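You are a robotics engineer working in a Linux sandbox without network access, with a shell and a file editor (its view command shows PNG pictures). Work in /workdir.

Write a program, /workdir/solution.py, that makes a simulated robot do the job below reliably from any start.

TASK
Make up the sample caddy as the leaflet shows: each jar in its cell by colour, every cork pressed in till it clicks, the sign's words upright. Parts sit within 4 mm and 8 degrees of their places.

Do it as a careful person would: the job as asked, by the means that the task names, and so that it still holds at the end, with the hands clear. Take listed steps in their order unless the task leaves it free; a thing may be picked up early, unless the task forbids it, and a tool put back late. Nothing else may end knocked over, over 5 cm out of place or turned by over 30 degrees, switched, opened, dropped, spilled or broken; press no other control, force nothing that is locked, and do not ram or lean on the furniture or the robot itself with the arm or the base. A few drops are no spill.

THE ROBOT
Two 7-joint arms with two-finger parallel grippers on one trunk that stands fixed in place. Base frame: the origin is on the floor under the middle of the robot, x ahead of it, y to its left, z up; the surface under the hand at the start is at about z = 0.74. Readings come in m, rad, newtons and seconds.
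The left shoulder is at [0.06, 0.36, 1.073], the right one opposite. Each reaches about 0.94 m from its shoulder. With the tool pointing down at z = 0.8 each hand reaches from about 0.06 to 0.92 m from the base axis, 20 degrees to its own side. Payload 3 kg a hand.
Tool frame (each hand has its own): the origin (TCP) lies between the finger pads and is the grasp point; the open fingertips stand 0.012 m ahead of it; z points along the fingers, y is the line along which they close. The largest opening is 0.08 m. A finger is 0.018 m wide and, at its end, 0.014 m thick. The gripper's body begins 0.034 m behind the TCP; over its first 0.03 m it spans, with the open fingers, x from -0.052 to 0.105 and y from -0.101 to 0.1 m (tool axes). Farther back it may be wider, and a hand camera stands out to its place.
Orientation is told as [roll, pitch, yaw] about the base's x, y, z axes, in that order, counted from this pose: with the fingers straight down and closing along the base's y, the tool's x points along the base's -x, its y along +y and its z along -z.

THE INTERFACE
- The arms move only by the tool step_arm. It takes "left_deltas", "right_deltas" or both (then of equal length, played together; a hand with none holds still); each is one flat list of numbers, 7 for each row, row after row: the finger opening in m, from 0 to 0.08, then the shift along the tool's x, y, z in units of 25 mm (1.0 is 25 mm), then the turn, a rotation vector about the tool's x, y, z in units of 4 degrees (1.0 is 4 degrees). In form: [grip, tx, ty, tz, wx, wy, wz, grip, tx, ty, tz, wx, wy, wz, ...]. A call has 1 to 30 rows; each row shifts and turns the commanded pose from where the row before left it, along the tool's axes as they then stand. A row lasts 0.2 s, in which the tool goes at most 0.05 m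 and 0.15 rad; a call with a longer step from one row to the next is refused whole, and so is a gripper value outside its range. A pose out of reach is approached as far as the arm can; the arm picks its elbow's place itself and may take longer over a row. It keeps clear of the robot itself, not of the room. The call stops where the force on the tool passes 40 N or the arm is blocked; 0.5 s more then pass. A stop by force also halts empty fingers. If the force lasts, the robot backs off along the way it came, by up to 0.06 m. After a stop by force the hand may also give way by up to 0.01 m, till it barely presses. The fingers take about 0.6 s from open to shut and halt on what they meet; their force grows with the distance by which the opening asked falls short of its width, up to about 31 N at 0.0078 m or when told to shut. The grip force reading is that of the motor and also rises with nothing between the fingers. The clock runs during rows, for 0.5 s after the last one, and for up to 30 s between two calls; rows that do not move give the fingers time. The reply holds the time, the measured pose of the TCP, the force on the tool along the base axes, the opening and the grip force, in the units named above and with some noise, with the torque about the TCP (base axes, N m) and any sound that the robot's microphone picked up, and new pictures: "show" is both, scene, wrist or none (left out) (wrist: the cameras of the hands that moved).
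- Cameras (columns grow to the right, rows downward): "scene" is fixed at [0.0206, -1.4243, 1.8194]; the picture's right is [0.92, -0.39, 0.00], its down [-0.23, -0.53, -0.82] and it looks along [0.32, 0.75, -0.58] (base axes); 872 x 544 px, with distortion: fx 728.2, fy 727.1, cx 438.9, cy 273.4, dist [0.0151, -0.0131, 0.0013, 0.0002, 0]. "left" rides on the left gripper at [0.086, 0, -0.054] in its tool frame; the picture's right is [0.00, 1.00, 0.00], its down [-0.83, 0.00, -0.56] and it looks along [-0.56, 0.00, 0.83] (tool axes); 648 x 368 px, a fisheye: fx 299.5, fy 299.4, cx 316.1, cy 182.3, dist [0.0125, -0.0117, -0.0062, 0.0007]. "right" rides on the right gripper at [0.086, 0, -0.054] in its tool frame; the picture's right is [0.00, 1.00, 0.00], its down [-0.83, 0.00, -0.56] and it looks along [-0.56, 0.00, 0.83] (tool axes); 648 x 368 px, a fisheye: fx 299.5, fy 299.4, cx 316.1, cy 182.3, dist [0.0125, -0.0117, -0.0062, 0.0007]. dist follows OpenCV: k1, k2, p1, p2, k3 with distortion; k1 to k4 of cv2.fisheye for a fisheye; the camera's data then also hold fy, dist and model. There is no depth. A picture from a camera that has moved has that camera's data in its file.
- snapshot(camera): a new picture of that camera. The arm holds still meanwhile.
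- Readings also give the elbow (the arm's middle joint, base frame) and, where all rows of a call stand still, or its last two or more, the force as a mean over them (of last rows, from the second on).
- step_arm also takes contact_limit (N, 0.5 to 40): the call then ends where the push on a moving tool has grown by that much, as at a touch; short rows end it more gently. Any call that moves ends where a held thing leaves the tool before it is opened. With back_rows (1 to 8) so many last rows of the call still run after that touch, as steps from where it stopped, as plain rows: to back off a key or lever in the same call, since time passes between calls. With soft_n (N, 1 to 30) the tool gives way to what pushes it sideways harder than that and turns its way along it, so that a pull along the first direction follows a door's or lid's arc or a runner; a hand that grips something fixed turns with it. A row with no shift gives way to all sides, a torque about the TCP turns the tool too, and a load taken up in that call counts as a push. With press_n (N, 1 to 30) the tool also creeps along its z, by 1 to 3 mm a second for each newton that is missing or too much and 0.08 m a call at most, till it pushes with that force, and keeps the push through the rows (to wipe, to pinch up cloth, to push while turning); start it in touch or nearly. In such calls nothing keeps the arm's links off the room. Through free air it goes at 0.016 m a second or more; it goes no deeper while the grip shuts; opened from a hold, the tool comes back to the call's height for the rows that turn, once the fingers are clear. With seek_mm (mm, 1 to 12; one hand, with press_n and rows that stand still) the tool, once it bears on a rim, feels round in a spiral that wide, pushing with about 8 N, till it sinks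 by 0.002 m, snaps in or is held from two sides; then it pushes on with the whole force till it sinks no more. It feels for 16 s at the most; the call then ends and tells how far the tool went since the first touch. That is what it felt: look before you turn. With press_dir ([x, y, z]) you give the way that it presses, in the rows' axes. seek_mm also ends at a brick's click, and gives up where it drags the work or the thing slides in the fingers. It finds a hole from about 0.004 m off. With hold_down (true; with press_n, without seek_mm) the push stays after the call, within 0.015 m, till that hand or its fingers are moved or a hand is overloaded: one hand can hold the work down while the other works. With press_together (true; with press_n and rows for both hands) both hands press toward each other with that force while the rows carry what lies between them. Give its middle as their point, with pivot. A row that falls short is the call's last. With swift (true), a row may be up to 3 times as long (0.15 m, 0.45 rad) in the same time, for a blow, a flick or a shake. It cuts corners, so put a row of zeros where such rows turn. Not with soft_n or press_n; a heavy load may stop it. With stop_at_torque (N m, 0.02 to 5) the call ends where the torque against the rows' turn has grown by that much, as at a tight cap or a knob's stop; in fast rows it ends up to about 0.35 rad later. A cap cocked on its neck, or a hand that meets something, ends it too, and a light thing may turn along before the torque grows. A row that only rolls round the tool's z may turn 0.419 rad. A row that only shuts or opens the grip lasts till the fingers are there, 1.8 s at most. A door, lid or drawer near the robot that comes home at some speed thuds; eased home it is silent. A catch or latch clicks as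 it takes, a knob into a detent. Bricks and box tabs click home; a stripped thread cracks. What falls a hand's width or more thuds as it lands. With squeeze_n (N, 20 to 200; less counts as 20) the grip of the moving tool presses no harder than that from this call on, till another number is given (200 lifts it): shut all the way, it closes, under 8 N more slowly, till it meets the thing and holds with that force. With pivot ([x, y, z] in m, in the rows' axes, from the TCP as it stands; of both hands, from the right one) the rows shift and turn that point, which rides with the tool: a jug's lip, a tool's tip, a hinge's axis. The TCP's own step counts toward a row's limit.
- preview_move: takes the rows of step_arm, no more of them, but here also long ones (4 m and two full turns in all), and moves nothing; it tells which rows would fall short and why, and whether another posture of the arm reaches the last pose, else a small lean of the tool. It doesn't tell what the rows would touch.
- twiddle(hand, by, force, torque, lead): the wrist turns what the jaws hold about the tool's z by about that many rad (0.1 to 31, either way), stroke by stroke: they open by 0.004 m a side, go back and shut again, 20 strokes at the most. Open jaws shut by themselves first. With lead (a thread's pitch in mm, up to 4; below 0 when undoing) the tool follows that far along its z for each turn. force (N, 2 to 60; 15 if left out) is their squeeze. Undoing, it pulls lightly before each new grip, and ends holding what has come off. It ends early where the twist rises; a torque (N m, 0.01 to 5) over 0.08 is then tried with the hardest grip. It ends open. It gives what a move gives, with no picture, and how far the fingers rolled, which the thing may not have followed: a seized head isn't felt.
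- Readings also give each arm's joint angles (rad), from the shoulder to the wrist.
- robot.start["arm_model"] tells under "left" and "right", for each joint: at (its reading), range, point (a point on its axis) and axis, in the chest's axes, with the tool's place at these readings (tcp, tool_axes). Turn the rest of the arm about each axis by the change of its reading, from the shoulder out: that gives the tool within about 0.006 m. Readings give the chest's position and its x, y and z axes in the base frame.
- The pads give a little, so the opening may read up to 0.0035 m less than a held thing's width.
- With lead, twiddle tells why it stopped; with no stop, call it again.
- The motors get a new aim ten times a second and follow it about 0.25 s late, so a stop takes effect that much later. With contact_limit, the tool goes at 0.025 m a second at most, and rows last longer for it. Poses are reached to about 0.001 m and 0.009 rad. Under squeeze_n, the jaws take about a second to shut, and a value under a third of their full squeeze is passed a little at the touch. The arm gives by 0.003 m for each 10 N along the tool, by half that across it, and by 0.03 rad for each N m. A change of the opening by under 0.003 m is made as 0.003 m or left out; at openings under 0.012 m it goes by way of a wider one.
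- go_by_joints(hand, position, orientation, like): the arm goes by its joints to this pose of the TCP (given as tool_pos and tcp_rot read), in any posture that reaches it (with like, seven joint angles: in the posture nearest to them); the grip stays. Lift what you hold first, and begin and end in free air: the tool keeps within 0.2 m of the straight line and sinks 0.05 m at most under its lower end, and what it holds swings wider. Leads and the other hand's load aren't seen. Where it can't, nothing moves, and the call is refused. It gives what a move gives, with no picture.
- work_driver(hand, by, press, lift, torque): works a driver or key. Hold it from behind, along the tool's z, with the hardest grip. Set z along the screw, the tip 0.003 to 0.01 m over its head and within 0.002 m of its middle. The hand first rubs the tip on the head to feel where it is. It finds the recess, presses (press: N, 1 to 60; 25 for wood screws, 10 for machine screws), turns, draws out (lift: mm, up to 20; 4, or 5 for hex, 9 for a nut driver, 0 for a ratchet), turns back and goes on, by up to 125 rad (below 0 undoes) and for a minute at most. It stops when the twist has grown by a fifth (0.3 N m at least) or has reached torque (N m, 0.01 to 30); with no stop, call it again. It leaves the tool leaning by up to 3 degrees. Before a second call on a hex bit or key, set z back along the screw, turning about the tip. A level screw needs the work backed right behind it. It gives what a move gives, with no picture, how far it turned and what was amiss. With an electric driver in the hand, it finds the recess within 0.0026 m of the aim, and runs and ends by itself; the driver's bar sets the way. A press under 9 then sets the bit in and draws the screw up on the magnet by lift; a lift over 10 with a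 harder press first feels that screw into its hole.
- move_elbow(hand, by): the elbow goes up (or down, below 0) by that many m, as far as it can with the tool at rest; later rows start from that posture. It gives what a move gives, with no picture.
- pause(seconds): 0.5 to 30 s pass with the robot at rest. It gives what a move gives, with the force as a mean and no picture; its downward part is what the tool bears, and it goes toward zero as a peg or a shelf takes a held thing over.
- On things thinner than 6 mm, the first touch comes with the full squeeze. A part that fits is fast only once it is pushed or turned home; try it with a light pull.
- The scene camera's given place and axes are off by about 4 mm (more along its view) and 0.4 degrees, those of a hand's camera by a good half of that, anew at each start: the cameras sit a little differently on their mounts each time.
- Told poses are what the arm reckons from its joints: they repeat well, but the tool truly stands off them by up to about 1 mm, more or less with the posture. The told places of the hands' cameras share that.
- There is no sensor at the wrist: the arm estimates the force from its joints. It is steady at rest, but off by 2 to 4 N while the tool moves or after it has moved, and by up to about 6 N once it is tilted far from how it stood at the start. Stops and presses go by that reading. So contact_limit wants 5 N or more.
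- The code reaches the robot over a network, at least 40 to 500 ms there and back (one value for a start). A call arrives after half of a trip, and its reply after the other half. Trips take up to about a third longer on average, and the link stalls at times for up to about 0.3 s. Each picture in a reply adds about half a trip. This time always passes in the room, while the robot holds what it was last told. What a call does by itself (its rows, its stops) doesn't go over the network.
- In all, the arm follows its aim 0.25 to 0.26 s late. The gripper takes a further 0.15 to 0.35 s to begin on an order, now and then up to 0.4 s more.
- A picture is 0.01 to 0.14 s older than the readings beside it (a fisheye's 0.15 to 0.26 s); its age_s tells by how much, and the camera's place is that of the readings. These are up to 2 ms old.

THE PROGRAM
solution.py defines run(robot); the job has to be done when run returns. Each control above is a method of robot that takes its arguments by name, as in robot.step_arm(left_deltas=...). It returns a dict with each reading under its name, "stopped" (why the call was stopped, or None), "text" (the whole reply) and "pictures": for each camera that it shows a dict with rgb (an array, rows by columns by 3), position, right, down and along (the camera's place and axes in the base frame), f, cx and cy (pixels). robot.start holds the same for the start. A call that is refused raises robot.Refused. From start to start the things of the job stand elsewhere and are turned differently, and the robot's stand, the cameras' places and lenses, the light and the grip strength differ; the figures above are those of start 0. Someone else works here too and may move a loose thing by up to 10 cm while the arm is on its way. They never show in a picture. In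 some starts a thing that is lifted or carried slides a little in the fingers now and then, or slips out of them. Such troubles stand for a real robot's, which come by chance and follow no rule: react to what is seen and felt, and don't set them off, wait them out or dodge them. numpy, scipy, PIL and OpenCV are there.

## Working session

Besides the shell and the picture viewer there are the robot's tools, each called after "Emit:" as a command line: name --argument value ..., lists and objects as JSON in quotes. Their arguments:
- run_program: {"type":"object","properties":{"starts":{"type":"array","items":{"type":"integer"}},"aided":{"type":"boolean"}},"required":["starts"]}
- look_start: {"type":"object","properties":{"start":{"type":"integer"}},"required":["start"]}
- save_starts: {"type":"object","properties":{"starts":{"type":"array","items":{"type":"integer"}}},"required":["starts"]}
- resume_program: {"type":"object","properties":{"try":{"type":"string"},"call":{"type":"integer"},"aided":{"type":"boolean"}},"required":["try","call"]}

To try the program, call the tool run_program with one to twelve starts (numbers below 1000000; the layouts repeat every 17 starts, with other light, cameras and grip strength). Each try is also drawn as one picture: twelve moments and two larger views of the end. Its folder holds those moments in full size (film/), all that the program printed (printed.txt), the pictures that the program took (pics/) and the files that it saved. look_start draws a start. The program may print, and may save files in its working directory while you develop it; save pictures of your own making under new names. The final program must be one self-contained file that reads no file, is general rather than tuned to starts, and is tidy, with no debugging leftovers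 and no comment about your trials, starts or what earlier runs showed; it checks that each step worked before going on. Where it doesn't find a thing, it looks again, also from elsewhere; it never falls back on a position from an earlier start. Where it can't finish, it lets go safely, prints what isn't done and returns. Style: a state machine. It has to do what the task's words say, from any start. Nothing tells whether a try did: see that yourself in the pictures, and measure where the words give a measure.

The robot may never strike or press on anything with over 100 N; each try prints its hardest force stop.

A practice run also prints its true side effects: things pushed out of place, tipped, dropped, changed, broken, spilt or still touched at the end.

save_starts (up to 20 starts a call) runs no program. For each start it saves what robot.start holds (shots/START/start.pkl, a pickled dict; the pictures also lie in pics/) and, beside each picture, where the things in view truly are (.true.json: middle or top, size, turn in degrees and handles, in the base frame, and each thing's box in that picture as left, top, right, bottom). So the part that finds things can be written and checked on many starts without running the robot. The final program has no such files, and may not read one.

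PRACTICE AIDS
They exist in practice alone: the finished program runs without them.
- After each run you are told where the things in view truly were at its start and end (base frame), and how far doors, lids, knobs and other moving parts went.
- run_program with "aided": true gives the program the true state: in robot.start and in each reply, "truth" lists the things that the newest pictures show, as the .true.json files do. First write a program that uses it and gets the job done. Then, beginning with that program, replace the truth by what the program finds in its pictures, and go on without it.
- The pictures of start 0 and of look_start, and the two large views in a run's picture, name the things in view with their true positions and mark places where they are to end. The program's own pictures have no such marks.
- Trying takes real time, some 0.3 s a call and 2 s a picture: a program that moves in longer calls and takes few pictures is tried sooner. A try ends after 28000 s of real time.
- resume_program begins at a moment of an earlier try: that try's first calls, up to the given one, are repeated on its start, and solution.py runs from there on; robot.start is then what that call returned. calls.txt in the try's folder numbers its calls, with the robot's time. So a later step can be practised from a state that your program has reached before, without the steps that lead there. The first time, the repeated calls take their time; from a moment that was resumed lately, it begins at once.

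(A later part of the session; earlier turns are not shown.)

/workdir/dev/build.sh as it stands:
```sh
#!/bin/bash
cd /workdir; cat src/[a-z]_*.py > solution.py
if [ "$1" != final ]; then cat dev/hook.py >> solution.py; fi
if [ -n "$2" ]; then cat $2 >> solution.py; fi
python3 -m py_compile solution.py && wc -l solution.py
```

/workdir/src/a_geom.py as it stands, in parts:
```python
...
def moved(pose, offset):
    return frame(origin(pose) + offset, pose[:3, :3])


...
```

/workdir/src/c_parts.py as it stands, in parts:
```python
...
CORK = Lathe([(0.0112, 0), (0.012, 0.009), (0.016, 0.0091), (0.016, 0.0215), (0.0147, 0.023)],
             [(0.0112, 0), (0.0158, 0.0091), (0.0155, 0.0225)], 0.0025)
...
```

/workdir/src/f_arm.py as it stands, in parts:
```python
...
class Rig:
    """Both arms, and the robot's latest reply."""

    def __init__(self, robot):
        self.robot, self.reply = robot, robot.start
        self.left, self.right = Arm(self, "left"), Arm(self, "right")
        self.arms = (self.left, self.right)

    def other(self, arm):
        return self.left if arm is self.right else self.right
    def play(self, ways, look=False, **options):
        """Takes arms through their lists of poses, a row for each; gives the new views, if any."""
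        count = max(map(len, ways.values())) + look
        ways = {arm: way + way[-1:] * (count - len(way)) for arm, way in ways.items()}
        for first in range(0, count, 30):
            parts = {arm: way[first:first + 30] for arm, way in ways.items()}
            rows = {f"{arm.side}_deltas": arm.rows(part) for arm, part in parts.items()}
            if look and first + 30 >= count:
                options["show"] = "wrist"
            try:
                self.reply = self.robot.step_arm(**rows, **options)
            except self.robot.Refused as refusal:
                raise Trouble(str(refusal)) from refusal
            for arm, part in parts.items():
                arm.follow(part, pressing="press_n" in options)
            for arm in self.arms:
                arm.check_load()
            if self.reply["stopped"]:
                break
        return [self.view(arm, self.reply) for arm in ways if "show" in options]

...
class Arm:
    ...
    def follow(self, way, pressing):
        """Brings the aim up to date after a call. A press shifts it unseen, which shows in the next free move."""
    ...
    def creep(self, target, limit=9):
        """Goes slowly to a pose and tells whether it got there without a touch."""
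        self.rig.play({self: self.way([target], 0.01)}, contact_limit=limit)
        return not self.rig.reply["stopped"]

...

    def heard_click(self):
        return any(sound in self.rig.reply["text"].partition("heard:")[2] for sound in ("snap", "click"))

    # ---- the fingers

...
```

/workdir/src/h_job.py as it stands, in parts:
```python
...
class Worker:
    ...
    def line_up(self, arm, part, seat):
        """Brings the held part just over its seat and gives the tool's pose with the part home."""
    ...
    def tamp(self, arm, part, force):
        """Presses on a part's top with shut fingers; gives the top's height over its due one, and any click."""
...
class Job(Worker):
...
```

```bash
    column, row = CELLS[colour]
    x, y = CAVITY_MIDDLE
    return shift(x + (1 - column) * CELL_PITCH, y + (0.5 - row) * CELL_PITCH, CADDY_FLOOR)


class Scene:
    """What is known of the table, and the looks that keep it true."""

    def __init__(self):
        self.caddy, self.rack = Thing("caddy", CADDY), Thing("rack", RACK)
        middle = shift(*CAVITY_MIDDLE, CADDY_FLOOR)
        self.dividers = [Part("long divider", LONG_DIVIDER, middle, 0.030, in_rack=shift(0, -0.045, 0))]
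        for name, side, y in (("first", -1, -0.135), ("second", 1, -0.09)):
            seat = middle @ shift(side * CELL_PITCH / 2, 0, 0) @ turn(Z, -90)
            self.dividers.append(Part(f"{name} short divider", SHORT_DIVIDER, seat, 0.030, in_rack=shift(0, y, 0)))
        self.jars = {colour: Part(f"{colour} jar", JAR, cell(colour), 0.040, colour) for colour in CELLS}
        self.corks = [Part(f"cork of the {colour} jar", CORK, cell(colour) @ ON_JAR, 0.009, colour) for colour in CELLS]
        self.spoon = Part("spoon", SPOON, shift(*SPOON_HOLE, CADDY_FLOOR), 0.030, in_rack=shift(0.15, -0.05, 0))
        self.sign = Part("sign", SIGN, shift(*SLOT_MIDDLE, CADDY_FLOOR), 0.030, in_rack=np.eye(4))
        self.parts = [*self.dividers, *self.jars.values(), *self.corks, self.spoon, self.sign]
        self.loose_corks, self.room, self.boards = [], [], []
        self.area, self.overview = None, []

    def bodies(self, *leaving_out):
        """All things of known place, as (shape, pose) pairs."""
        things = [self.caddy, self.rack, *self.parts, *self.loose_corks]
        return [thing.body for thing in things if thing.sure and thing not in leaving_out]

    def near(self, thing, *leaving_out):
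        """The bodies that could hide a thing."""
        return [(shape, pose) for shape, pose in self.bodies(thing, *leaving_out)
                if shape.distance(apply(inverse(pose), thing.centre[None]))[0] < thing.shape.radius + 0.06]

    def ground_under(self, spot, margin):
        """The heights at which something may stand at a spot."""
        inside = -min(JAR_BOARD.distance(apply(inverse(pose), [(*spot[:2], TABLE + 0.004)]))[0]
                      for pose in self.boards + [self.rack.pose])
        return [BOARD] if inside > 0.0039 else [TABLE, BOARD] if inside > -margin else [TABLE]

    def set_caddy(self, pose):
        for part in self.parts:
            if part.stage is not Stage.LOOSE:
                part.pose = pose @ inverse(self.caddy.pose) @ part.pose
        self.caddy.seen_at(pose)

    def set_rack(self, pose):
        self.rack.seen_at(pose)
        for part in self.parts:
            if part.in_rack is not None:
                part.seen_at(pose @ part.in_rack)

    def see_caddy(self, views):
        score, pose = settle(CADDY, self.caddy.pose, views, 0.008, (-2, 0, 2), self.near(self.caddy))
        if score < 0.45:
            raise self.caddy.missed("is not where it was")
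        self.set_caddy(pose)

    def see_rack(self, views):
        score, pose = settle(RACK, self.rack.pose, views, 0.012, (-3, 0, 3), self.near(self.rack))
        if score < 0.4:
            raise self.rack.missed("is not where it was")
        self.set_rack(pose)

    def see_round(self, thing, views):
        """Measures a loose jar or cork; tells whether it stands plainly upright."""
        shape, others = thing.shape, self.near(thing)
        score, pose = best(find_round(shape, TILTS[shape], thing.centre, views, 0.012, others))
        if score < 0.5 or colour_share(shape, pose, views, thing.colour if shape is JAR else "tan") < 0.3:
            raise thing.missed("is not where it was")
        centre = apply(pose, shape.centre)
        standing = best(settle(shape, shift(*centre[:2], height), views, 0.006, others=others)
                        for height in self.ground_under(centre, 0.008))
        upright = angle(pose[:3, 2], Z) < 12 and standing[0] > score - 0.06
        thing.seen_at(standing[1] if upright else pose)
        return upright

    def see_load(self, arm, views):
        """Measures how the load sits in the fingers, in which it can slide and swing."""
        shape, tool, others = arm.load.shape, arm.pose, self.near(arm.load)

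        def refined(poses, reach, freedom):
            pose = search(shape, poses, views, grid(reach, 0.001) @ tool[:3, :3].T, others)[1]
            pose = fit(shape, pose, views, np.array(freedom), tool[:3, :3], others)
            return match(shape, pose, views, others=others)[0], pose

        score, pose = refined([tool @ arm.hold], (0.003, 0.002, 0), (0.002, 0.001, 0.0007, 0.3, 0.7, 0.3))
        lateral = shift(0, (inverse(tool) @ pose - arm.hold)[1, 3], 0)
        slid = refined([tool @ lateral @ turn(Y, swing) @ arm.hold for swing in sorted(range(-20, 21, 2), key=abs)],
                       (0.010, 0, 0.012), (0.002, 0.001, 0.002, 0.3, 2, 0.3))
        if slid[0] > score + 0.08:
            score, pose = slid
        if score < 0.3:
            raise Trouble(f"the {arm.load.name} is not seen in the hand")
        arm.take(arm.load, inverse(tool) @ pose)


# ------------------------------------------------------------------ skills

class Worker:
    """The moves, looks and grips that the job is made of."""

    def __init__(self, robot):
        self.rig, self.scene = Rig(robot), Scene()
        self.left, self.right = self.rig.arms

    # ---- moving about

    def obstacles(self, arm, *leaving_out):
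        other = self.rig.other(arm)
        boards = [(JAR_BOARD, pose) for pose in self.scene.boards]
        return self.scene.room + boards + self.scene.bodies(arm.load, *leaving_out) + [other.hand]

    def route(self, arm, target):
        """A way up, across and down, no higher than the things in between ask for."""
        obstacles = self.obstacles(arm)
        for floor in (0.80, 0.845, 0.89, 0.925):
            tops = [moved(pose, Z * max(0, floor - lowest(arm.bodies(pose)))) for pose in (arm.aim, target)]
            way = arm.way(tops, 0.02)[len(arm.way(tops[:1], 0.02)) - 1:]
            room = [min(gap(body, obstacles) for body in arm.bodies(pose)) for pose in way]
            if min(room) >= min(0.02, room[0] - 0.002, room[-1] - 0.002):
                break
        return [pose for pose, before in zip(tops + [target], [arm.aim] + tops)
                if pose is target or not np.allclose(pose, before, atol=1e-4)]

    def fly(self, arm, target, look=False):
        return arm.go(*self.route(arm, target), look=look)

    def park(self, arm):
        spot = tool_pose((0.40, 0.38 * arm.outward, 1.02), -60 * arm.outward)
        if np.linalg.norm(origin(arm.aim) - origin(spot)) > 0.03:
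            self.fly(arm, spot)

    def make_room(self, arm):
        self.park(self.rig.other(arm))

    # ---- looking

    def viewpoint(self, arm, point, yaws, distance, steeps):
        """A free pose within reach from which the arm's camera has the point well in view."""
        obstacles, blockers = self.obstacles(arm), [self.rig.other(arm).hand]
        around = point + grid((0.04, 0.04, 0), 0.02)
        for farther, steep, yaw, aside in itertools.product((0, 0.04, 0.08, 0.13, 0.2), steeps, yaws, (0, 25, -25)):
            pose = looking_at(point, yaw, distance + farther, steep)
            eye = frame(origin(pose @ arm.camera_in_tool))
            pose = eye @ turn(Z, aside) @ inverse(eye) @ pose
            if (arm.reaches(pose) and origin(pose)[2] < 1.09
                    and arm.imagined_view(pose, blockers).shows(around).mean() > 0.75
                    and min(gap(body, obstacles) for body in arm.bodies(pose)) > 0.03):
                return pose
        raise Trouble(f"the {arm.side} hand finds no place to look from")

    def look_at(self, arm, point, yaws=(0, 30, -30), distance=0.2, steeps=(27, 40, 52)):
        return self.fly(arm, self.viewpoint(arm, point, yaws, distance, steeps), look=True)

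    def look_about(self, arm, point, distance=0.27):
        """Two looks at a point from different sides."""
        toward = heading(point - arm.shoulder)
        return [view for side in (-1, 1)
                for view in self.look_at(arm, point, [toward + side * off for off in (40, 25, 10, 0)], distance)]

    def look_over(self, manner):
        """Both cameras sweep the table, in one of several manners."""
        near, far, height, yaw, lean = SWEEPS[manner % len(SWEEPS)]
        views = []
        for x, y in ((near, 0.12), (far, 0.12), (far, 0.40), (near, 0.40)):
            targets = {self.left: tool_pose((x, y, height), yaw, lean, 180 + yaw),
                       self.right: tool_pose((x, y - 0.54, height), yaw, lean, 180 + yaw)}
            views += self.rig.travel({arm: self.route(arm, pose) for arm, pose in targets.items()}, look=True)
        self.scene.overview = views
        return views

    def look_over_side(self, arm):
        """One camera sweeps its own side and the middle."""
        return [view for x, y in ((0.50, 0.02), (0.72, 0.02), (0.76, 0.36), (0.50, 0.36))
                for view in self.fly(arm, tool_pose((x, y * arm.outward, 0.96), 0, 8, 180), look=True)]

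    def watch(self, arm, part):
        """A look from the idle hand at a plate that hovers over the caddy, tied to the caddy's place."""
        watcher, caddy = self.rig.other(arm), self.scene.caddy
        normal = heading(part.pose[:3, 1])
        yaws = [yaw for yaw in (normal + off for off in (-45, 45, 135, -135, -30, 30, -60, 60))
                if math.sin(math.radians(yaw)) * watcher.outward < 0]
        yaws.sort(key=lambda yaw: math.cos(math.radians(yaw)) < 0)
        view, = self.look_at(watcher, apply(part.pose, (0, 0, 0.01)), yaws, 0.22, (52, 40))
        others = self.scene.near(caddy)
        seen = settle(CADDY, caddy.pose, [view], 0.005, others=others)[1]
        seen = fit(CADDY, seen, [view], np.array([0.001] * 3 + [0.1] * 3), others=others)
        view.camera = caddy.pose @ inverse(seen) @ view.camera
        return view

    # ---- taking

    def can_grasp(self, arm, grasp, opening, thing, least=0.002):
        obstacles = self.obstacles(arm, thing)[:-1]
        return arm.reaches(grasp, backed(grasp), moved(grasp, 0.04 * Z)) and all(
            gap(arm.bodies(backed(grasp, back), opening)[0], obstacles) > least for back in (0, 0.02, 0.05))

    def close_on(self, arm, thing, grasp, widths):
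        """Goes from nearby onto the grasp and shuts the fingers."""
        opening = arm.opening
        arm.go(backed(grasp, 0.03))
        there = arm.creep(grasp)
        if there:
            arm.jaws(0.0)
        if not there or not widths[0] < arm.width < widths[1]:
            arm.jaws(opening)
            arm.go(backed(arm.aim))
            raise thing.missed("did not come between the fingers")
        hold = inverse(arm.pose) @ thing.pose
        arm.take(thing, centred_hold(thing.shape, hold) if isinstance(thing, Part) else hold)

    def take_from_rack(self, part, grip, widths):
        arm, scene = self.right, self.scene
        arm.opening = 0.03
        scene.see_rack(self.look_at(arm, part.centre))
        scene.see_rack(self.fly(arm, backed(part.pose @ grip), look=True))
        self.close_on(arm, part, part.pose @ grip, widths)

    def draw_out(self, arm, height):
        arm.load.in_rack = None
        if not arm.creep(moved(arm.aim, height * Z), 15):
            raise Trouble(f"the {arm.load.name} does not come free")

    def round_grip(self, arm, thing):
        """The plainest grip by which an arm can take a jar or a cork, or None."""
        grips = round_grips(thing.shape, thing.pose)
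        if angle(thing.pose[:3, 2], Z) < 40:
            usual = -45 * arm.outward
            grips.sort(key=lambda grip: angle(grip[:3, 2], -Z)
                       + 0.04 * abs(wrapped(heading(-(thing.pose @ grip)[:3, 0]) - usual)))
        grips = [grip for grip in grips if arm.reaches(thing.pose @ grip)]
        return next((grip for least in (0.006, 0.002) for grip in grips
                     if self.can_grasp(arm, thing.pose @ grip, thing.shape.width + 0.016, thing, least)), None)

    def take_round(self, arm, thing):
        opening, views = thing.shape.width + 0.016, []
        for _ in range(4):
            grip = self.round_grip(arm, thing)
            if grip is None:
                break
            before, arm.opening = thing.pose, 0.08
            views = views[-1:] + self.fly(arm, backed(thing.pose @ grip), look=True)
            if not self.scene.see_round(thing, views) and len(views) < 2:
                toward = heading(-arm.aim[:3, 0])
                views += self.look_at(arm, thing.centre, [toward + off for off in (60, -60, 40, -40, 20, -20, 0)], 0.17)
                self.scene.see_round(thing, views)
                continue
            thing.pose = spun_like(thing.pose, before)
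            if (angle(thing.pose[:3, 2], before[:3, 2]) < 12
                    and self.can_grasp(arm, thing.pose @ grip, opening, thing, 0.0005)):
                arm.opening = opening
                self.close_on(arm, thing, thing.pose @ grip, (0.024, 0.045))
                return
        raise thing.missed("offers no grip")

    def pass_sign(self, taker):
        """Hands the sign over; it stays in whichever hand is idle until its turn comes."""
        giver, sign = self.rig.other(taker), self.scene.sign
        self.park(taker)
        self.fly(giver, shift(0.46, 0, 0.90) @ turn(Z, -90) @ inverse(giver.hold))
        taker.opening = 0.03
        views = self.look_at(taker, sign.centre, [-yaw * taker.outward for yaw in (45, 30, 60)])
        poses = [giver.pose @ turn(Y, swing) @ giver.hold for swing in range(-20, 21, 2)]
        pose = search(SIGN, poses, views, grid((0.002, 0.012, 0.012), 0.002))[1]
        pose = fit(SIGN, pose, views, np.array([0.002, 0.003, 0.003, 2, 0.3, 0.3]))
        if match(SIGN, pose, views)[0] < 0.35:
            raise Trouble("the sign is not seen in the hand")
        giver.take(sign, inverse(giver.pose) @ pose)
        grasp = pose @ sign_grip(taker.outward)
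        taker.go(backed(grasp, 0.1))
        self.close_on(taker, sign, grasp, PLATE_WIDTHS)
        giver.release(0.03)
        giver.go(backed(giver.aim))

    def free(self, arm):
        """Makes an arm ready for work."""
        if arm.load is self.scene.sign:
            self.pass_sign(self.rig.other(arm))
        self.make_room(arm)

    # ---- putting

    def seat_of(self, arm, part):
        """The part's seat in the caddy, or None; a round part is turned so that the hand has the most room."""
        if part.shape not in (JAR, CORK):
            return part.seat
        obstacles = self.obstacles(arm, self.scene.jars[part.colour])[:-1]
        options = []
        for spin in range(0, 360, 15):
            seat = part.seat @ turn(Z, spin)
            tool = self.scene.caddy.pose @ seat @ inverse(arm.hold)
            if arm.reaches(tool, moved(tool, 0.06 * Z)):
                room = gap(arm.bodies(tool, arm.width + 0.008)[0], obstacles)
                if room > -0.001:
                    options.append((min(room, 0.003) - 0.0003 * arm.effort(tool), seat))
        return best(options)[1]

    def line_up(self, arm, part, seat):
        """Brings the held part just over its seat and gives the tool's pose with the part home."""
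        scene = self.scene
        views = self.fly(arm, scene.caddy.pose @ shift(0, 0, part.entry + 0.03) @ seat @ inverse(arm.hold), look=True)
        scene.see_caddy(views)
        if part is scene.sign:
            views.append(self.watch(arm, part))
        scene.see_load(arm, views)
        home = scene.caddy.pose @ seat @ inverse(arm.hold)
        for above in (0.012, 0.007, 0.003):
            arm.steer(moved(home, Z * (part.entry + above)))
        return home

    def sink(self, arm, home, lowest_height, enough):
        """Lowers the held part to `lowest_height` above its seat, feeling for the way in if it stops over `enough`."""
        def height():
            return origin(arm.pose)[2] - origin(home)[2]
        arm.creep(moved(arm.aim, Z * (lowest_height - height())), 6)
        if height() > enough:
            arm.press(10, seek_mm=3)
        if height() > enough:
            raise Trouble(f"the {arm.load.name} does not go in")

    def tamp(self, arm, part, force):
        """Presses on a part's top with shut fingers; gives the top's height over its due one, and any click."""
        top = apply(self.scene.caddy.pose @ part.seat, (0, 0, part.shape.height))
        over = tool_pose(top + FINGERTIPS * Z, heading(-arm.aim[:3, 0]))
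        self.fly(arm, moved(over, Z * 0.035))
        arm.jaws(0.0)
        arm.creep(moved(over, Z * -0.003), 6)
        arm.press(force, rows=8)
        clicked = arm.heard_click()
        if part.shape is CORK and not clicked:
            arm.creep(moved(arm.aim, Z * -0.006), 10)
            clicked = arm.heard_click()
        height = origin(arm.pose)[2] - origin(over)[2]
        arm.go(moved(arm.aim, Z * 0.05))
        return height, clicked


# ------------------------------------------------------------------ the job

class State(enum.Enum):
    """Each state is run by the method of Job that bears its name."""
    SURVEY = enum.auto()
    BRING_CADDY = enum.auto()
    CALIBRATE = enum.auto()
    FETCH_RACK = enum.auto()
    LIFT_SIGN = enum.auto()
    CHOOSE = enum.auto()
    FIND = enum.auto()
    TAKE = enum.auto()
    STAND_UP = enum.auto()
    INSERT = enum.auto()
    PRESS = enum.auto()
    CHECK = enum.auto()
    RETURN_RACK = enum.auto()
    RECOVER = enum.auto()
    FINISH = enum.auto()
    END = enum.auto()


class Job(Worker):
    WORK_SPOT = (0.43, 0.0)
    RACK_WITHIN = 0.845
    PATIENCE = 8

    def __init__(self, robot):
        super().__init__(robot)
        self.part, self.arm = None, self.right
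        self.rack_home, self.surveys = None, 0
        self.resume, self.troubles = None, collections.Counter()

    def run(self):
        state = State.SURVEY
        while state is not State.END:
            try:
                state = getattr(self, state.name.lower())()
            except Trouble as trouble:
                state = self.after(trouble, state)

    def after(self, trouble, state):
        """The state that follows a trouble."""
        if state is State.FINISH:
            return State.END
        if state in (State.SURVEY, State.BRING_CADDY, State.CALIBRATE):
            self.resume = State.SURVEY
        elif state in (State.FETCH_RACK, State.LIFT_SIGN, State.RETURN_RACK):
            self.resume = state
        elif state is not State.RECOVER:
            self.resume = State.CHOOSE
        self.troubles[self.resume, self.part] += 1
        if self.troubles[self.resume, self.part] > self.PATIENCE:
            print(f"Giving up: {trouble}.")
            return State.FINISH
        return State.RECOVER

    def holder(self, thing):
        return next((arm for arm in self.rig.arms if arm.load is thing), None)

    # ---- making ready

    def survey(self):
        scene = self.scene
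        views = self.look_over(self.surveys)
        self.surveys += 1
        scene.area = find_table(views)
        if scene.area is None:
            raise Trouble("the table is not seen")
        (rack_score, rack), (board_score, board) = find_boards(views, scene.area)
        caddy_score, caddy = find_caddy(views, scene.area)
        if rack_score < 0.45 or caddy_score < 0.55:
            raise Trouble("the caddy or the rack is not seen")
        scene.set_rack(rack)
        scene.set_caddy(caddy)
        self.rack_home = rack
        scene.room = find_room(views, scene.area, origin(rack)[0] + 0.015)
        scene.boards = [board] if board_score > 0.4 else []
        for jar in scene.jars.values():
            self.find_jar(jar, views)
        return State.BRING_CADDY

    def bring_caddy(self):
        scene, caddy = self.scene, self.scene.caddy
        if (abs(wrapped(heading(caddy.pose[:3, 0]) + 90)) < 10 and origin(caddy.pose)[0] < 0.47
                and abs(origin(caddy.pose)[1]) < 0.15):
            return State.CALIBRATE
        spots = free_spots(scene.overview, (0.30, 0.56, -0.32, 0.32), (0.09, 0.125), self.WORK_SPOT)
        if not len(spots):
            spots = free_spots(scene.overview, (0.30, 0.56, -0.36, 0.36), (0.075, 0.11), self.WORK_SPOT)
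        if not len(spots):
            raise Trouble("there is no room for the caddy")
        goal = frame(spots[0]) @ turn(Z, -90)
        options = []
        for arm, wall, flip, tilt in itertools.product(self.rig.arms, (-0.060, 0.0525), (0, 180), (0, 15, -15)):
            grip = face_grip((0.008, wall, CADDY_TOP - 0.008), flip, tilt)
            if arm.reaches(goal @ grip) and self.can_grasp(arm, caddy.pose @ grip, 0.05, caddy):
                options.append((-abs(tilt) - 100 * max(0.68, arm.stretch(caddy.pose @ grip))
                                - 0.01 * arm.wrist_turn(goal @ grip), (arm, grip)))
        if not options:
            raise Trouble("the caddy offers no grip")
        arm, grip = best(options)[1]
        self.make_room(arm)
        arm.opening = 0.05
        scene.see_caddy(self.fly(arm, backed(caddy.pose @ grip, 0.09), look=True))
        self.close_on(arm, caddy, caddy.pose @ grip, (0.006, 0.028))
        start, end = arm.aim, goal @ inverse(arm.hold)
        across = moved(start, origin(goal) - origin(caddy.pose))
        for height in (0.042, 0.08):
            route = [moved(pose, height * Z) for pose in (start, across, end)]
            if min(gap((CADDY, pose @ arm.hold), scene.bodies(caddy)) for pose in arm.way(route, 0.02)[3:]) > 0.008:
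                break
        arm.creep(route[0], 30)
        self.rig.play({arm: arm.way(route[1:] + [moved(end, 0.012 * Z)], 0.025)})
        if self.rig.reply["stopped"]:
            raise Trouble(self.rig.reply["stopped"])
        arm.creep(moved(end, -0.001 * Z), 14)
        arm.release(0.05)
        arm.go(backed(arm.aim))
        scene.set_caddy(goal)
        return State.CALIBRATE

    def calibrate(self):
        """Each camera learns how it sits on its hand, from three looks at the caddy."""
        scene, caddy = self.scene, self.scene.caddy
        for arm in sorted(self.rig.arms, key=lambda each: np.linalg.norm(origin(each.aim) - caddy.centre)):
            self.make_room(arm)
            arm.opening = 0.08
            views = []
            for yaw in (150, 75, -10):
                views += self.fly(arm, looking_at(apply(caddy.pose, (0, 0, CADDY_TOP)), -yaw * arm.outward, 0.17), True)
            scene.see_caddy(views)
            mount, pose = fit_mount(CADDY, caddy.pose, views)
            if min(match(CADDY, pose, [view])[0] for view in views) < 0.6:
                raise Trouble("the looks at the caddy disagree")
            arm.mount = mount
            scene.set_caddy(pose)
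        return State.FETCH_RACK

    def slide_rack(self, handle, grip, widths, offset):
        arm, scene = self.right, self.scene
        self.take_from_rack(handle, grip, widths)
        start = arm.pose
        slid = arm.creep(moved(arm.aim, offset), 20)
        scene.set_rack(moved(scene.rack.pose, (origin(arm.pose) - origin(start)) * (1, 1, 0)))
        arm.release(0.03)
        arm.go(backed(arm.aim))
        if not slid:
            raise Trouble("the rack does not slide")

    def fetch_rack(self):
        """Draws the rack near by its front divider, if the sign stands out of reach."""
        self.make_room(self.right)
        beyond = origin(self.scene.rack.pose)[0] - self.RACK_WITHIN
        if beyond > 0:
            self.slide_rack(self.scene.dividers[1], face_grip((0, 0, 0.033), 180), PLATE_WIDTHS, -X * (beyond + 0.01))
        return State.LIFT_SIGN

    def lift_sign(self):
        """The sign stands in the way of a hand that takes the dividers, so it is picked up early."""
        sign = self.scene.sign
        if sign.in_rack is not None:
            self.take_from_rack(sign, sign_grip(self.right.outward), PLATE_WIDTHS)
            self.draw_out(self.right, 0.035)
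        return State.CHOOSE

    # ---- a part's way into the caddy

    def choose(self):
        self.part = part = next((each for each in self.scene.parts if each.stage is not Stage.DONE), None)
        if part is None:
            return State.RETURN_RACK
        if self.holder(part):
            self.arm = self.holder(part)
            return State.INSERT
        if part.stage is not Stage.LOOSE:
            return State.PRESS
        return State.TAKE if part.sure else State.FIND

    def idle_arm(self):
        return self.left if self.right.load else self.right

    def find_jar(self, jar, views):
        score, pose = find_jar(jar.colour, views, self.scene.area)
        if score > 0.48:
            jar.seen_at(pose)

    def find(self):
        """Looks for the part, each time more widely or from elsewhere."""
        scene, part, arm = self.scene, self.part, self.idle_arm()
        if part.shape is CORK and scene.loose_corks:
            scene.loose_corks.sort(key=lambda cork: self.round_grip(arm, cork) is None)
            part.seen_at(scene.loose_corks.pop(0).pose)
            return State.TAKE
        part.searches += 1
        if part.shape is CORK and part.searches == 1:
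            self.free(self.right)
            self.right.opening = 0.08
            views = self.look_over_side(self.right)
        else:
            views = self.look_over(part.searches)
        if part.shape is JAR:
            self.find_jar(part, views)
        elif part.shape is CORK:
            found = find_corks(views, scene.area, scene.bodies() + scene.room[1:])
            scene.loose_corks = [Thing("cork", CORK, pose) for score, pose in found if score > 0.48]
        if not part.sure and not (part.shape is CORK and scene.loose_corks):
            raise Trouble(f"the {part.name} is not found")
        return State.CHOOSE

    def take(self):
        scene, part = self.scene, self.part
        if part.shape in (JAR, CORK):
            arms = (self.left, self.right) if part.shape is JAR else (self.right, self.left)
            self.arm = arm = next((each for each in arms if self.round_grip(each, part) is not None), None)
            if arm is None:
                raise part.missed("is out of reach")
            self.free(arm)
            self.take_round(arm, part)
        else:
            self.arm = arm = self.right
            self.free(arm)
            if part is scene.spoon:
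                self.take_from_rack(part, face_grip((0, 0, 0.094), 180), (0.002, 0.013))
            else:
                self.take_from_rack(part, face_grip((0, 0, 0.037), 180), PLATE_WIDTHS)
            self.draw_out(arm, 0.035 if part is scene.spoon else 0.02)
        return State.INSERT

    def stand_up(self):
        """Sets the held jar or cork down on a free spot, as nearly upright as the hand can get it."""
        scene, arm, part = self.scene, self.arm, self.part
        spots = free_spots(scene.overview, (0.32, 0.62, -0.5, 0.5), (0.035, 0.035), (0.45, 0.27 * arm.outward))
        spots = [spot for spot in spots[::7][:150] if gap((JAR, frame(spot)), scene.bodies(part)) > 0.045][:4]
        obstacles = self.obstacles(arm)
        axis = arm.hold[:3, 2]
        upright = math.degrees(math.atan2(axis[0], -axis[2]))
        for short, spot, yaw in itertools.product(range(0, int(abs(upright)) + 5, 5), spots, range(-180, 180, 30)):
            tool = turn(Z, yaw) @ turn(Y, 180 + upright - np.sign(upright) * short)
            load = tool @ arm.hold
            tool = moved(tool, spot - apply(load, part.shape.centre) * (1, 1, 0) - Z * lowest([(part.shape, load)]))
            if arm.reaches(tool, backed(tool)) and gap(arm.bodies(tool, arm.width + 0.012)[0], obstacles) > 0.003:
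                break
        else:
            raise Trouble(f"there is no place to stand the {part.name} up")
        self.fly(arm, moved(tool, 0.015 * Z))
        arm.creep(moved(tool, -0.001 * Z), 6)
        arm.release(arm.width + 0.012)
        arm.go(backed(arm.aim, 0.07))
        part.seen_at(frame(spot))
        return State.TAKE

    def insert(self):
        scene, arm, part = self.scene, self.arm, self.part
        self.make_room(arm)
        if part.shape is CORK:
            part.seat = inverse(scene.caddy.pose) @ scene.jars[part.colour].pose @ ON_JAR
        seat = self.seat_of(arm, part)
        if seat is None or (part.shape in (JAR, CORK) and angle(arm.hold[:3, 2], -Z) > 25):
            return State.STAND_UP
        home = self.line_up(arm, part, seat)
        self.sink(arm, home, *DEPTHS[part.shape])
        arm.release(arm.width + 0.01)
        part.stage = Stage.PUT_IN
        arm.go(moved(arm.aim, 0.05 * Z))
        return State.PRESS

    def press(self):
        """Dividers and corks are pressed home; the other parts sink by their weight."""
        part = self.part
        if part.stage is Stage.PUT_IN and part.shape in (LONG_DIVIDER, SHORT_DIVIDER, CORK):
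            height, clicked = self.tamp(self.arm, part, 30 if part.shape is CORK else 10)
            if abs(height) > 0.0025 or (part.shape is CORK and not clicked):
                raise Trouble(f"the {part.name} is not home")
        part.stage = Stage.PRESSED
        return State.CHECK

    def check(self):
        scene, arm, part = self.scene, self.arm, self.part
        arm.opening = 0.08
        part.pose = scene.caddy.pose @ part.seat
        if part.shape in (JAR, CORK):
            views = self.fly(arm, moved(arm.aim, 0.02 * Z), look=True)
        else:
            views = self.look_at(arm, part.centre, (-40 * arm.outward, -20 * arm.outward, 0))
        scene.see_caddy(views)
        score, pose = settle(part.shape, part.pose, views, 0.004, others=scene.near(part))
        if part.shape in (JAR, CORK):
            part.pose = pose
        part.stage = Stage.DONE
        return State.CHOOSE

    # ---- troubles, and the end

    def recover(self):
        """Gets the hands clear, and looks anew for the caddy or the rack if they have moved."""
        scene = self.scene
        for arm in self.rig.arms:
            if arm.load in (scene.caddy, scene.rack):
                arm.creep(moved(arm.aim, Z * (TABLE - lowest([arm.load.body]) - 0.002)), 14)
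                arm.release(0.05)
            if origin(arm.aim)[2] < 0.93:
                arm.creep(moved(arm.aim, 0.05 * Z), 25)
        if self.resume is not State.SURVEY:
            for thing, update in ((scene.caddy, scene.set_caddy), (scene.rack, scene.set_rack)):
                if not thing.sure:
                    arm = self.right if thing is scene.rack else self.arm
                    self.make_room(arm)
                    score, pose = scan(thing.shape, thing.pose, self.look_about(arm, thing.centre))
                    if score < 0.35:
                        raise Trouble(f"the {thing.name} is not found")
                    update(pose)
        return self.resume

    def return_rack(self):
        scene = self.scene
        offset = origin(self.rack_home) - origin(scene.rack.pose)
        if np.linalg.norm(offset) > 0.025:
            self.make_room(self.right)
            self.right.opening = 0.04
            grip = face_grip((0, -0.135, 0.0135), 180)
            scene.see_rack(self.fly(self.right, backed(scene.rack.pose @ grip), look=True))
            self.close_on(self.right, scene.rack, scene.rack.pose @ grip, (0.012, 0.022))
            self.right.creep(moved(self.right.aim, offset), 20)
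            self.right.release(0.04)
            self.right.go(backed(self.right.aim))
        return State.FINISH

    def finish(self):
        missing = [part.name for part in self.scene.parts if part.stage is not Stage.DONE]
        if missing:
            print("Not done:", ", ".join(missing))
        for arm in self.rig.arms:
            self.park(arm)
        return State.END


def run(robot):
    Job(robot).run()
E
python3 - <<'E'
p='src/c_parts.py'; s=open(p).read()
s=s.rstrip('\n')+'''
ON_JAR = shift(0, 0, 0.051)
FINGERTIPS = 0.012
PLATE_WIDTHS = (0.001, 0.005)

# The leans from upright at which round things come to rest.
TILTS = {JAR: (0, 20, 90), CORK: (0, 20, 62, 92, 180)}

# How near to its seat the hand takes a part at most, and how near shows that the part has gone in.
DEPTHS = {LONG_DIVIDER: (0.0, 0.020), SHORT_DIVIDER: (0.016, 0.022), JAR: (-0.001, 0.012),
          CORK: (0.0, 0.0055), SPOON: (-0.012, 0.018), SIGN: (-0.012, 0.018)}


'''
open(p,'w').write(s)
p='src/e_find.py'; s=open(p).read()
s=s.replace("JAR_TILTS, CORK_TILTS = (0, 20, 90), (0, 20, 62, 92, 180)\n","").replace("JAR_TILTS","TILTS[JAR]").replace("CORK_TILTS","TILTS[CORK]")
open(p,'w').write(s)
p='src/g_plan.py'; s=open(p).read()
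s=s.replace('''def face_grip(point''','''# The ways to sweep the table: the near and the far x, the height, the yaw and the lean.
SWEEPS = ((0.48, 0.70, 1.0, 0, 12), (0.44, 0.66, 1.03, 0, 25), (0.52, 0.72, 1.0, 35, 12), (0.52, 0.72, 1.0, -35, 12))


def face_grip(point''',1)
s=s.replace('''def backed(pose''','''def sign_grip(outward):
    """Each hand takes its own end of the sign's top edge and leans away from the other."""
    return face_grip((-0.03 * outward, 0, SIGN.height - 0.008), 90 - 90 * outward, -30)


def spun_like(pose, model):
    """A round thing's pose, turned about its own axis so that it lies as much like the model as it can."""
    swing = turn(unit(np.cross(model[:3, 2], pose[:3, 2])), angle(model[:3, 2], pose[:3, 2]))
    return placed(swing @ model, origin(pose))


def backed(pose''',1)
open(p,'w').write(s)

p='dev/hook.py'; s=open(p).read()
a=s.index("def _sl("); b=s.index("_ti=Trouble")
s=s[:a]+'''def _sl(r,c,j,arm,views,*a,**k):
    d=inverse(c); log('  see_load',arm.load.name,'score %.2f'%match(*arm.load.body,views,others=j.near(arm.load))[0],'slid',_f((apply(arm.hold,arm.load.shape.centre)-apply(c,arm.load.shape.centre))*1000),_f(np.degrees(rotation_vector((arm.hold@d)[:3,:3]))),_true(arm.load))
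_wrap(Scene,'see_load',_sl,lambda j,arm,*a,**k: arm.hold)
_wrap(Scene,'see_round',lambda r,c,j,t,*a,**k: log('  see_round',t.name,r,_p(t.pose),_true(t)))
_wrap(Scene,'see_caddy',lambda r,c,j,*a,**k: log('  see_caddy',_true(j.caddy)))
for _n in ('tamp','pass_sign','sink','watch'):
    if hasattr(Job,_n): _wrap(Job,_n,lambda r,c,*a,_n=_n,**k: log('  <',_n,r if _n=='tamp' else ''),lambda *a,_n=_n,**k: log('  >',_n))
for _s in State:
    _n=_s.name.lower()
    if hasattr(Job,_n) and _n!='choose': _wrap(Job,_n,None,lambda j,_n=_n: log('==',_n,j.part.name if j.part else ''))
'''+s[b:]
s=s.replace("    if ex: log('    TEXT',ex)","    ex=[l[:110].replace('the force on the tool changed by as much as was asked;','TOUCH').split(' the commanded pose')[0] for l in ex if l]\n    if ex: log('    TEXT',ex)")
open(p,'w').write(s)
p='dev/kin_stubs.py'; s=open(p).read()
s=s.replace("for n in ('see_caddy','see_rack','see_round','see_load'): setattr(Job,n,lambda *a,**k: None)","""for n in ('see_caddy','see_rack','see_load'): setattr(Scene,n,lambda *a,**k: None)
def _sr(s,t,v):
    if angle(t.pose[:3,2],Z)<10: t.pose=shift(*t.centre[:2],s.ground_under(t.centre,0)[0]); return True
Scene.see_round=_sr
def _blind(name,val):
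    f=g[name]
    g[name]=lambda shape,pose,views,*a,**k: f(shape,pose,views,*a,**k) if rb.n<=rb.upto or _S==[0] else val(pose)
_blind('settle',lambda p:(1,p)); _blind('fit',lambda p:p); _blind('match',lambda p:[1]); _blind('search',lambda p:(1,p[len(p)//2]))""")
s=s.replace("if not _S: _S.append(_fc(_J[0].views,area,others))","if not _S: _S.append(0); _S[0]=_fc(_V[0],area,others+_R[0])").replace("_fc=g['find_corks']; _S=[]","""_fc=g['find_corks']; _S=[]; _V=[]; _R=[]
_sv=Job.survey
def _survey(j):
    r=_sv(j); _V.append(j.scene.overview); _R.append([t.body for t in [j.scene.rack,j.scene.caddy,j.scene.sign,*j.scene.dividers]]); return r
Job.survey=_survey""")
s=s.replace("    return _S[0]\n","    return _S[0]\n")
open(p,'w').write(s)
p='dev/kin.py'; s=open(p).read()
s=s.replace("r['text']='click'","r['text']='heard: snap'").replace("'> stand_up'","'== stand_up'")
open(p,'w').write(s)
E
dev/build.sh; python3 dev/kin.py 008_start3 008_start2; grep -h -A12 'Traceback' /tmp/kin_008_start3.txt | cut -c1-200 | tail -30;  grep -h 'TROUBLE' /tmp/kin_008_start[23].txt | head
```

```text
1767 solution.py
Giving up: the long divider is not home.
Not done: long divider, first short divider, second short divider, red jar, yellow jar, green jar, blue jar, orange jar, purple jar, cork of the red jar, cork of the yellow jar, cork of the green jar, cork of the blue jar, cork of the orange jar, cork of the purple jar, spoon, sign
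008_start3 [112 233.5 c8] END unreach 0 standups 0 troubles 9
Giving up: the long divider is not home.
Not done: long divider, first short divider, second short divider, red jar, yellow jar, green jar, blue jar, orange jar, purple jar, cork of the red jar, cork of the yellow jar, cork of the green jar, cork of the blue jar, cork of the orange jar, cork of the purple jar, spoon, sign
008_start2 [104 218.5 c8] END unreach 0 standups 0 troubles 9
[ 55 128.3 c8] TROUBLE the long divider is not home
[ 61 139.1 c8] TROUBLE the long divider is not home
[ 67 149.9 c8] TROUBLE the long divider is not home
[ 73 160.7 c8] TROUBLE the long divider is not home
[ 79 171.5 c8] TROUBLE the long divider is not home
[ 85 182.3 c8] TROUBLE the long divider is not home
[ 91 193.1 c8] TROUBLE the long divider is not home
[ 97 203.9 c8] TROUBLE the long divider is not home
[103 214.7 c8] TROUBLE the long divider is not home
[ 63 143.7 c8] TROUBLE the long divider is not home
```

```bash
cd /workdir; python3 - <<'E'
p='src/f_arm.py'; s=open(p).read()
s=s.replace('''    def heard_click(self):
        return any(sound in self.rig.reply["text"].partition("heard:")[2] for sound in ("snap", "click"))

''','')
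s=s.replace('''        self.arms = (self.left, self.right)
''','''        self.arms = (self.left, self.right)
        self.clicked = False
''')
s=s.replace('''            for arm, part in parts.items():
                arm.follow(''','''            self.clicked |= any(sound in self.reply["text"].partition("heard:")[2] for sound in ("snap", "click"))
            for arm, part in parts.items():
                arm.follow(''')
s=s.replace('''"""Both arms, and the robot's latest reply."""''','''"""Both arms, the robot's latest reply, and whether a click has been heard."""''')
open(p,'w').write(s)
p='src/h_job.py'; s=open(p).read()
s=s.replace('''        clicked = arm.heard_click()
        if part.shape is CORK and not clicked:
            arm.creep(moved(arm.aim, Z * -0.006), 10)
            clicked = arm.heard_click()
''','''        if part.shape is CORK and not self.rig.clicked:
            arm.creep(moved(arm.aim, Z * -0.006), 10)
''').replace("return height, clicked","return height").replace("over its due one, and any click.","over its due one.")
s=s.replace('''            height, clicked = self.tamp(''','''            height = self.tamp(''').replace("(part.shape is CORK and not clicked)","(part.shape is CORK and not self.rig.clicked)")
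s=s.replace('''        home = self.line_up(arm, part, seat)
''','''        home = self.line_up(arm, part, seat)
        self.rig.clicked = False
''')
open(p,'w').write(s)
p='dev/kin_stubs.py'; s=open(p).read()
s+='''_t=Job.tamp
Job.tamp=lambda *a: _t(*a)*0
'''
open(p,'w').write(s)
E
dev/build.sh; python3 dev/kin.py 008_start3 008_start2; grep -h -A12 'Traceback' /tmp/kin_008_start3.txt | cut -c1-200 | tail -30;  grep -h 'TROUBLE' /tmp/kin_008_start[23].txt | head
```

```text
1765 solution.py
008_start3 [349 691.3 c41] END unreach 0 standups 1 troubles 0
008_start2 [322 630.7 c34] END unreach 0 standups 0 troubles 0
```

```bash
cd /workdir; /usr/bin/time -v python3 dev/kin.py 008_start2 2>&1 | grep -i 'maximum res\|END'; free -m | head -2
```

```text
               total        used        free      shared  buff/cache   available
Mem:            3984         281        3715          13         204        3703
```

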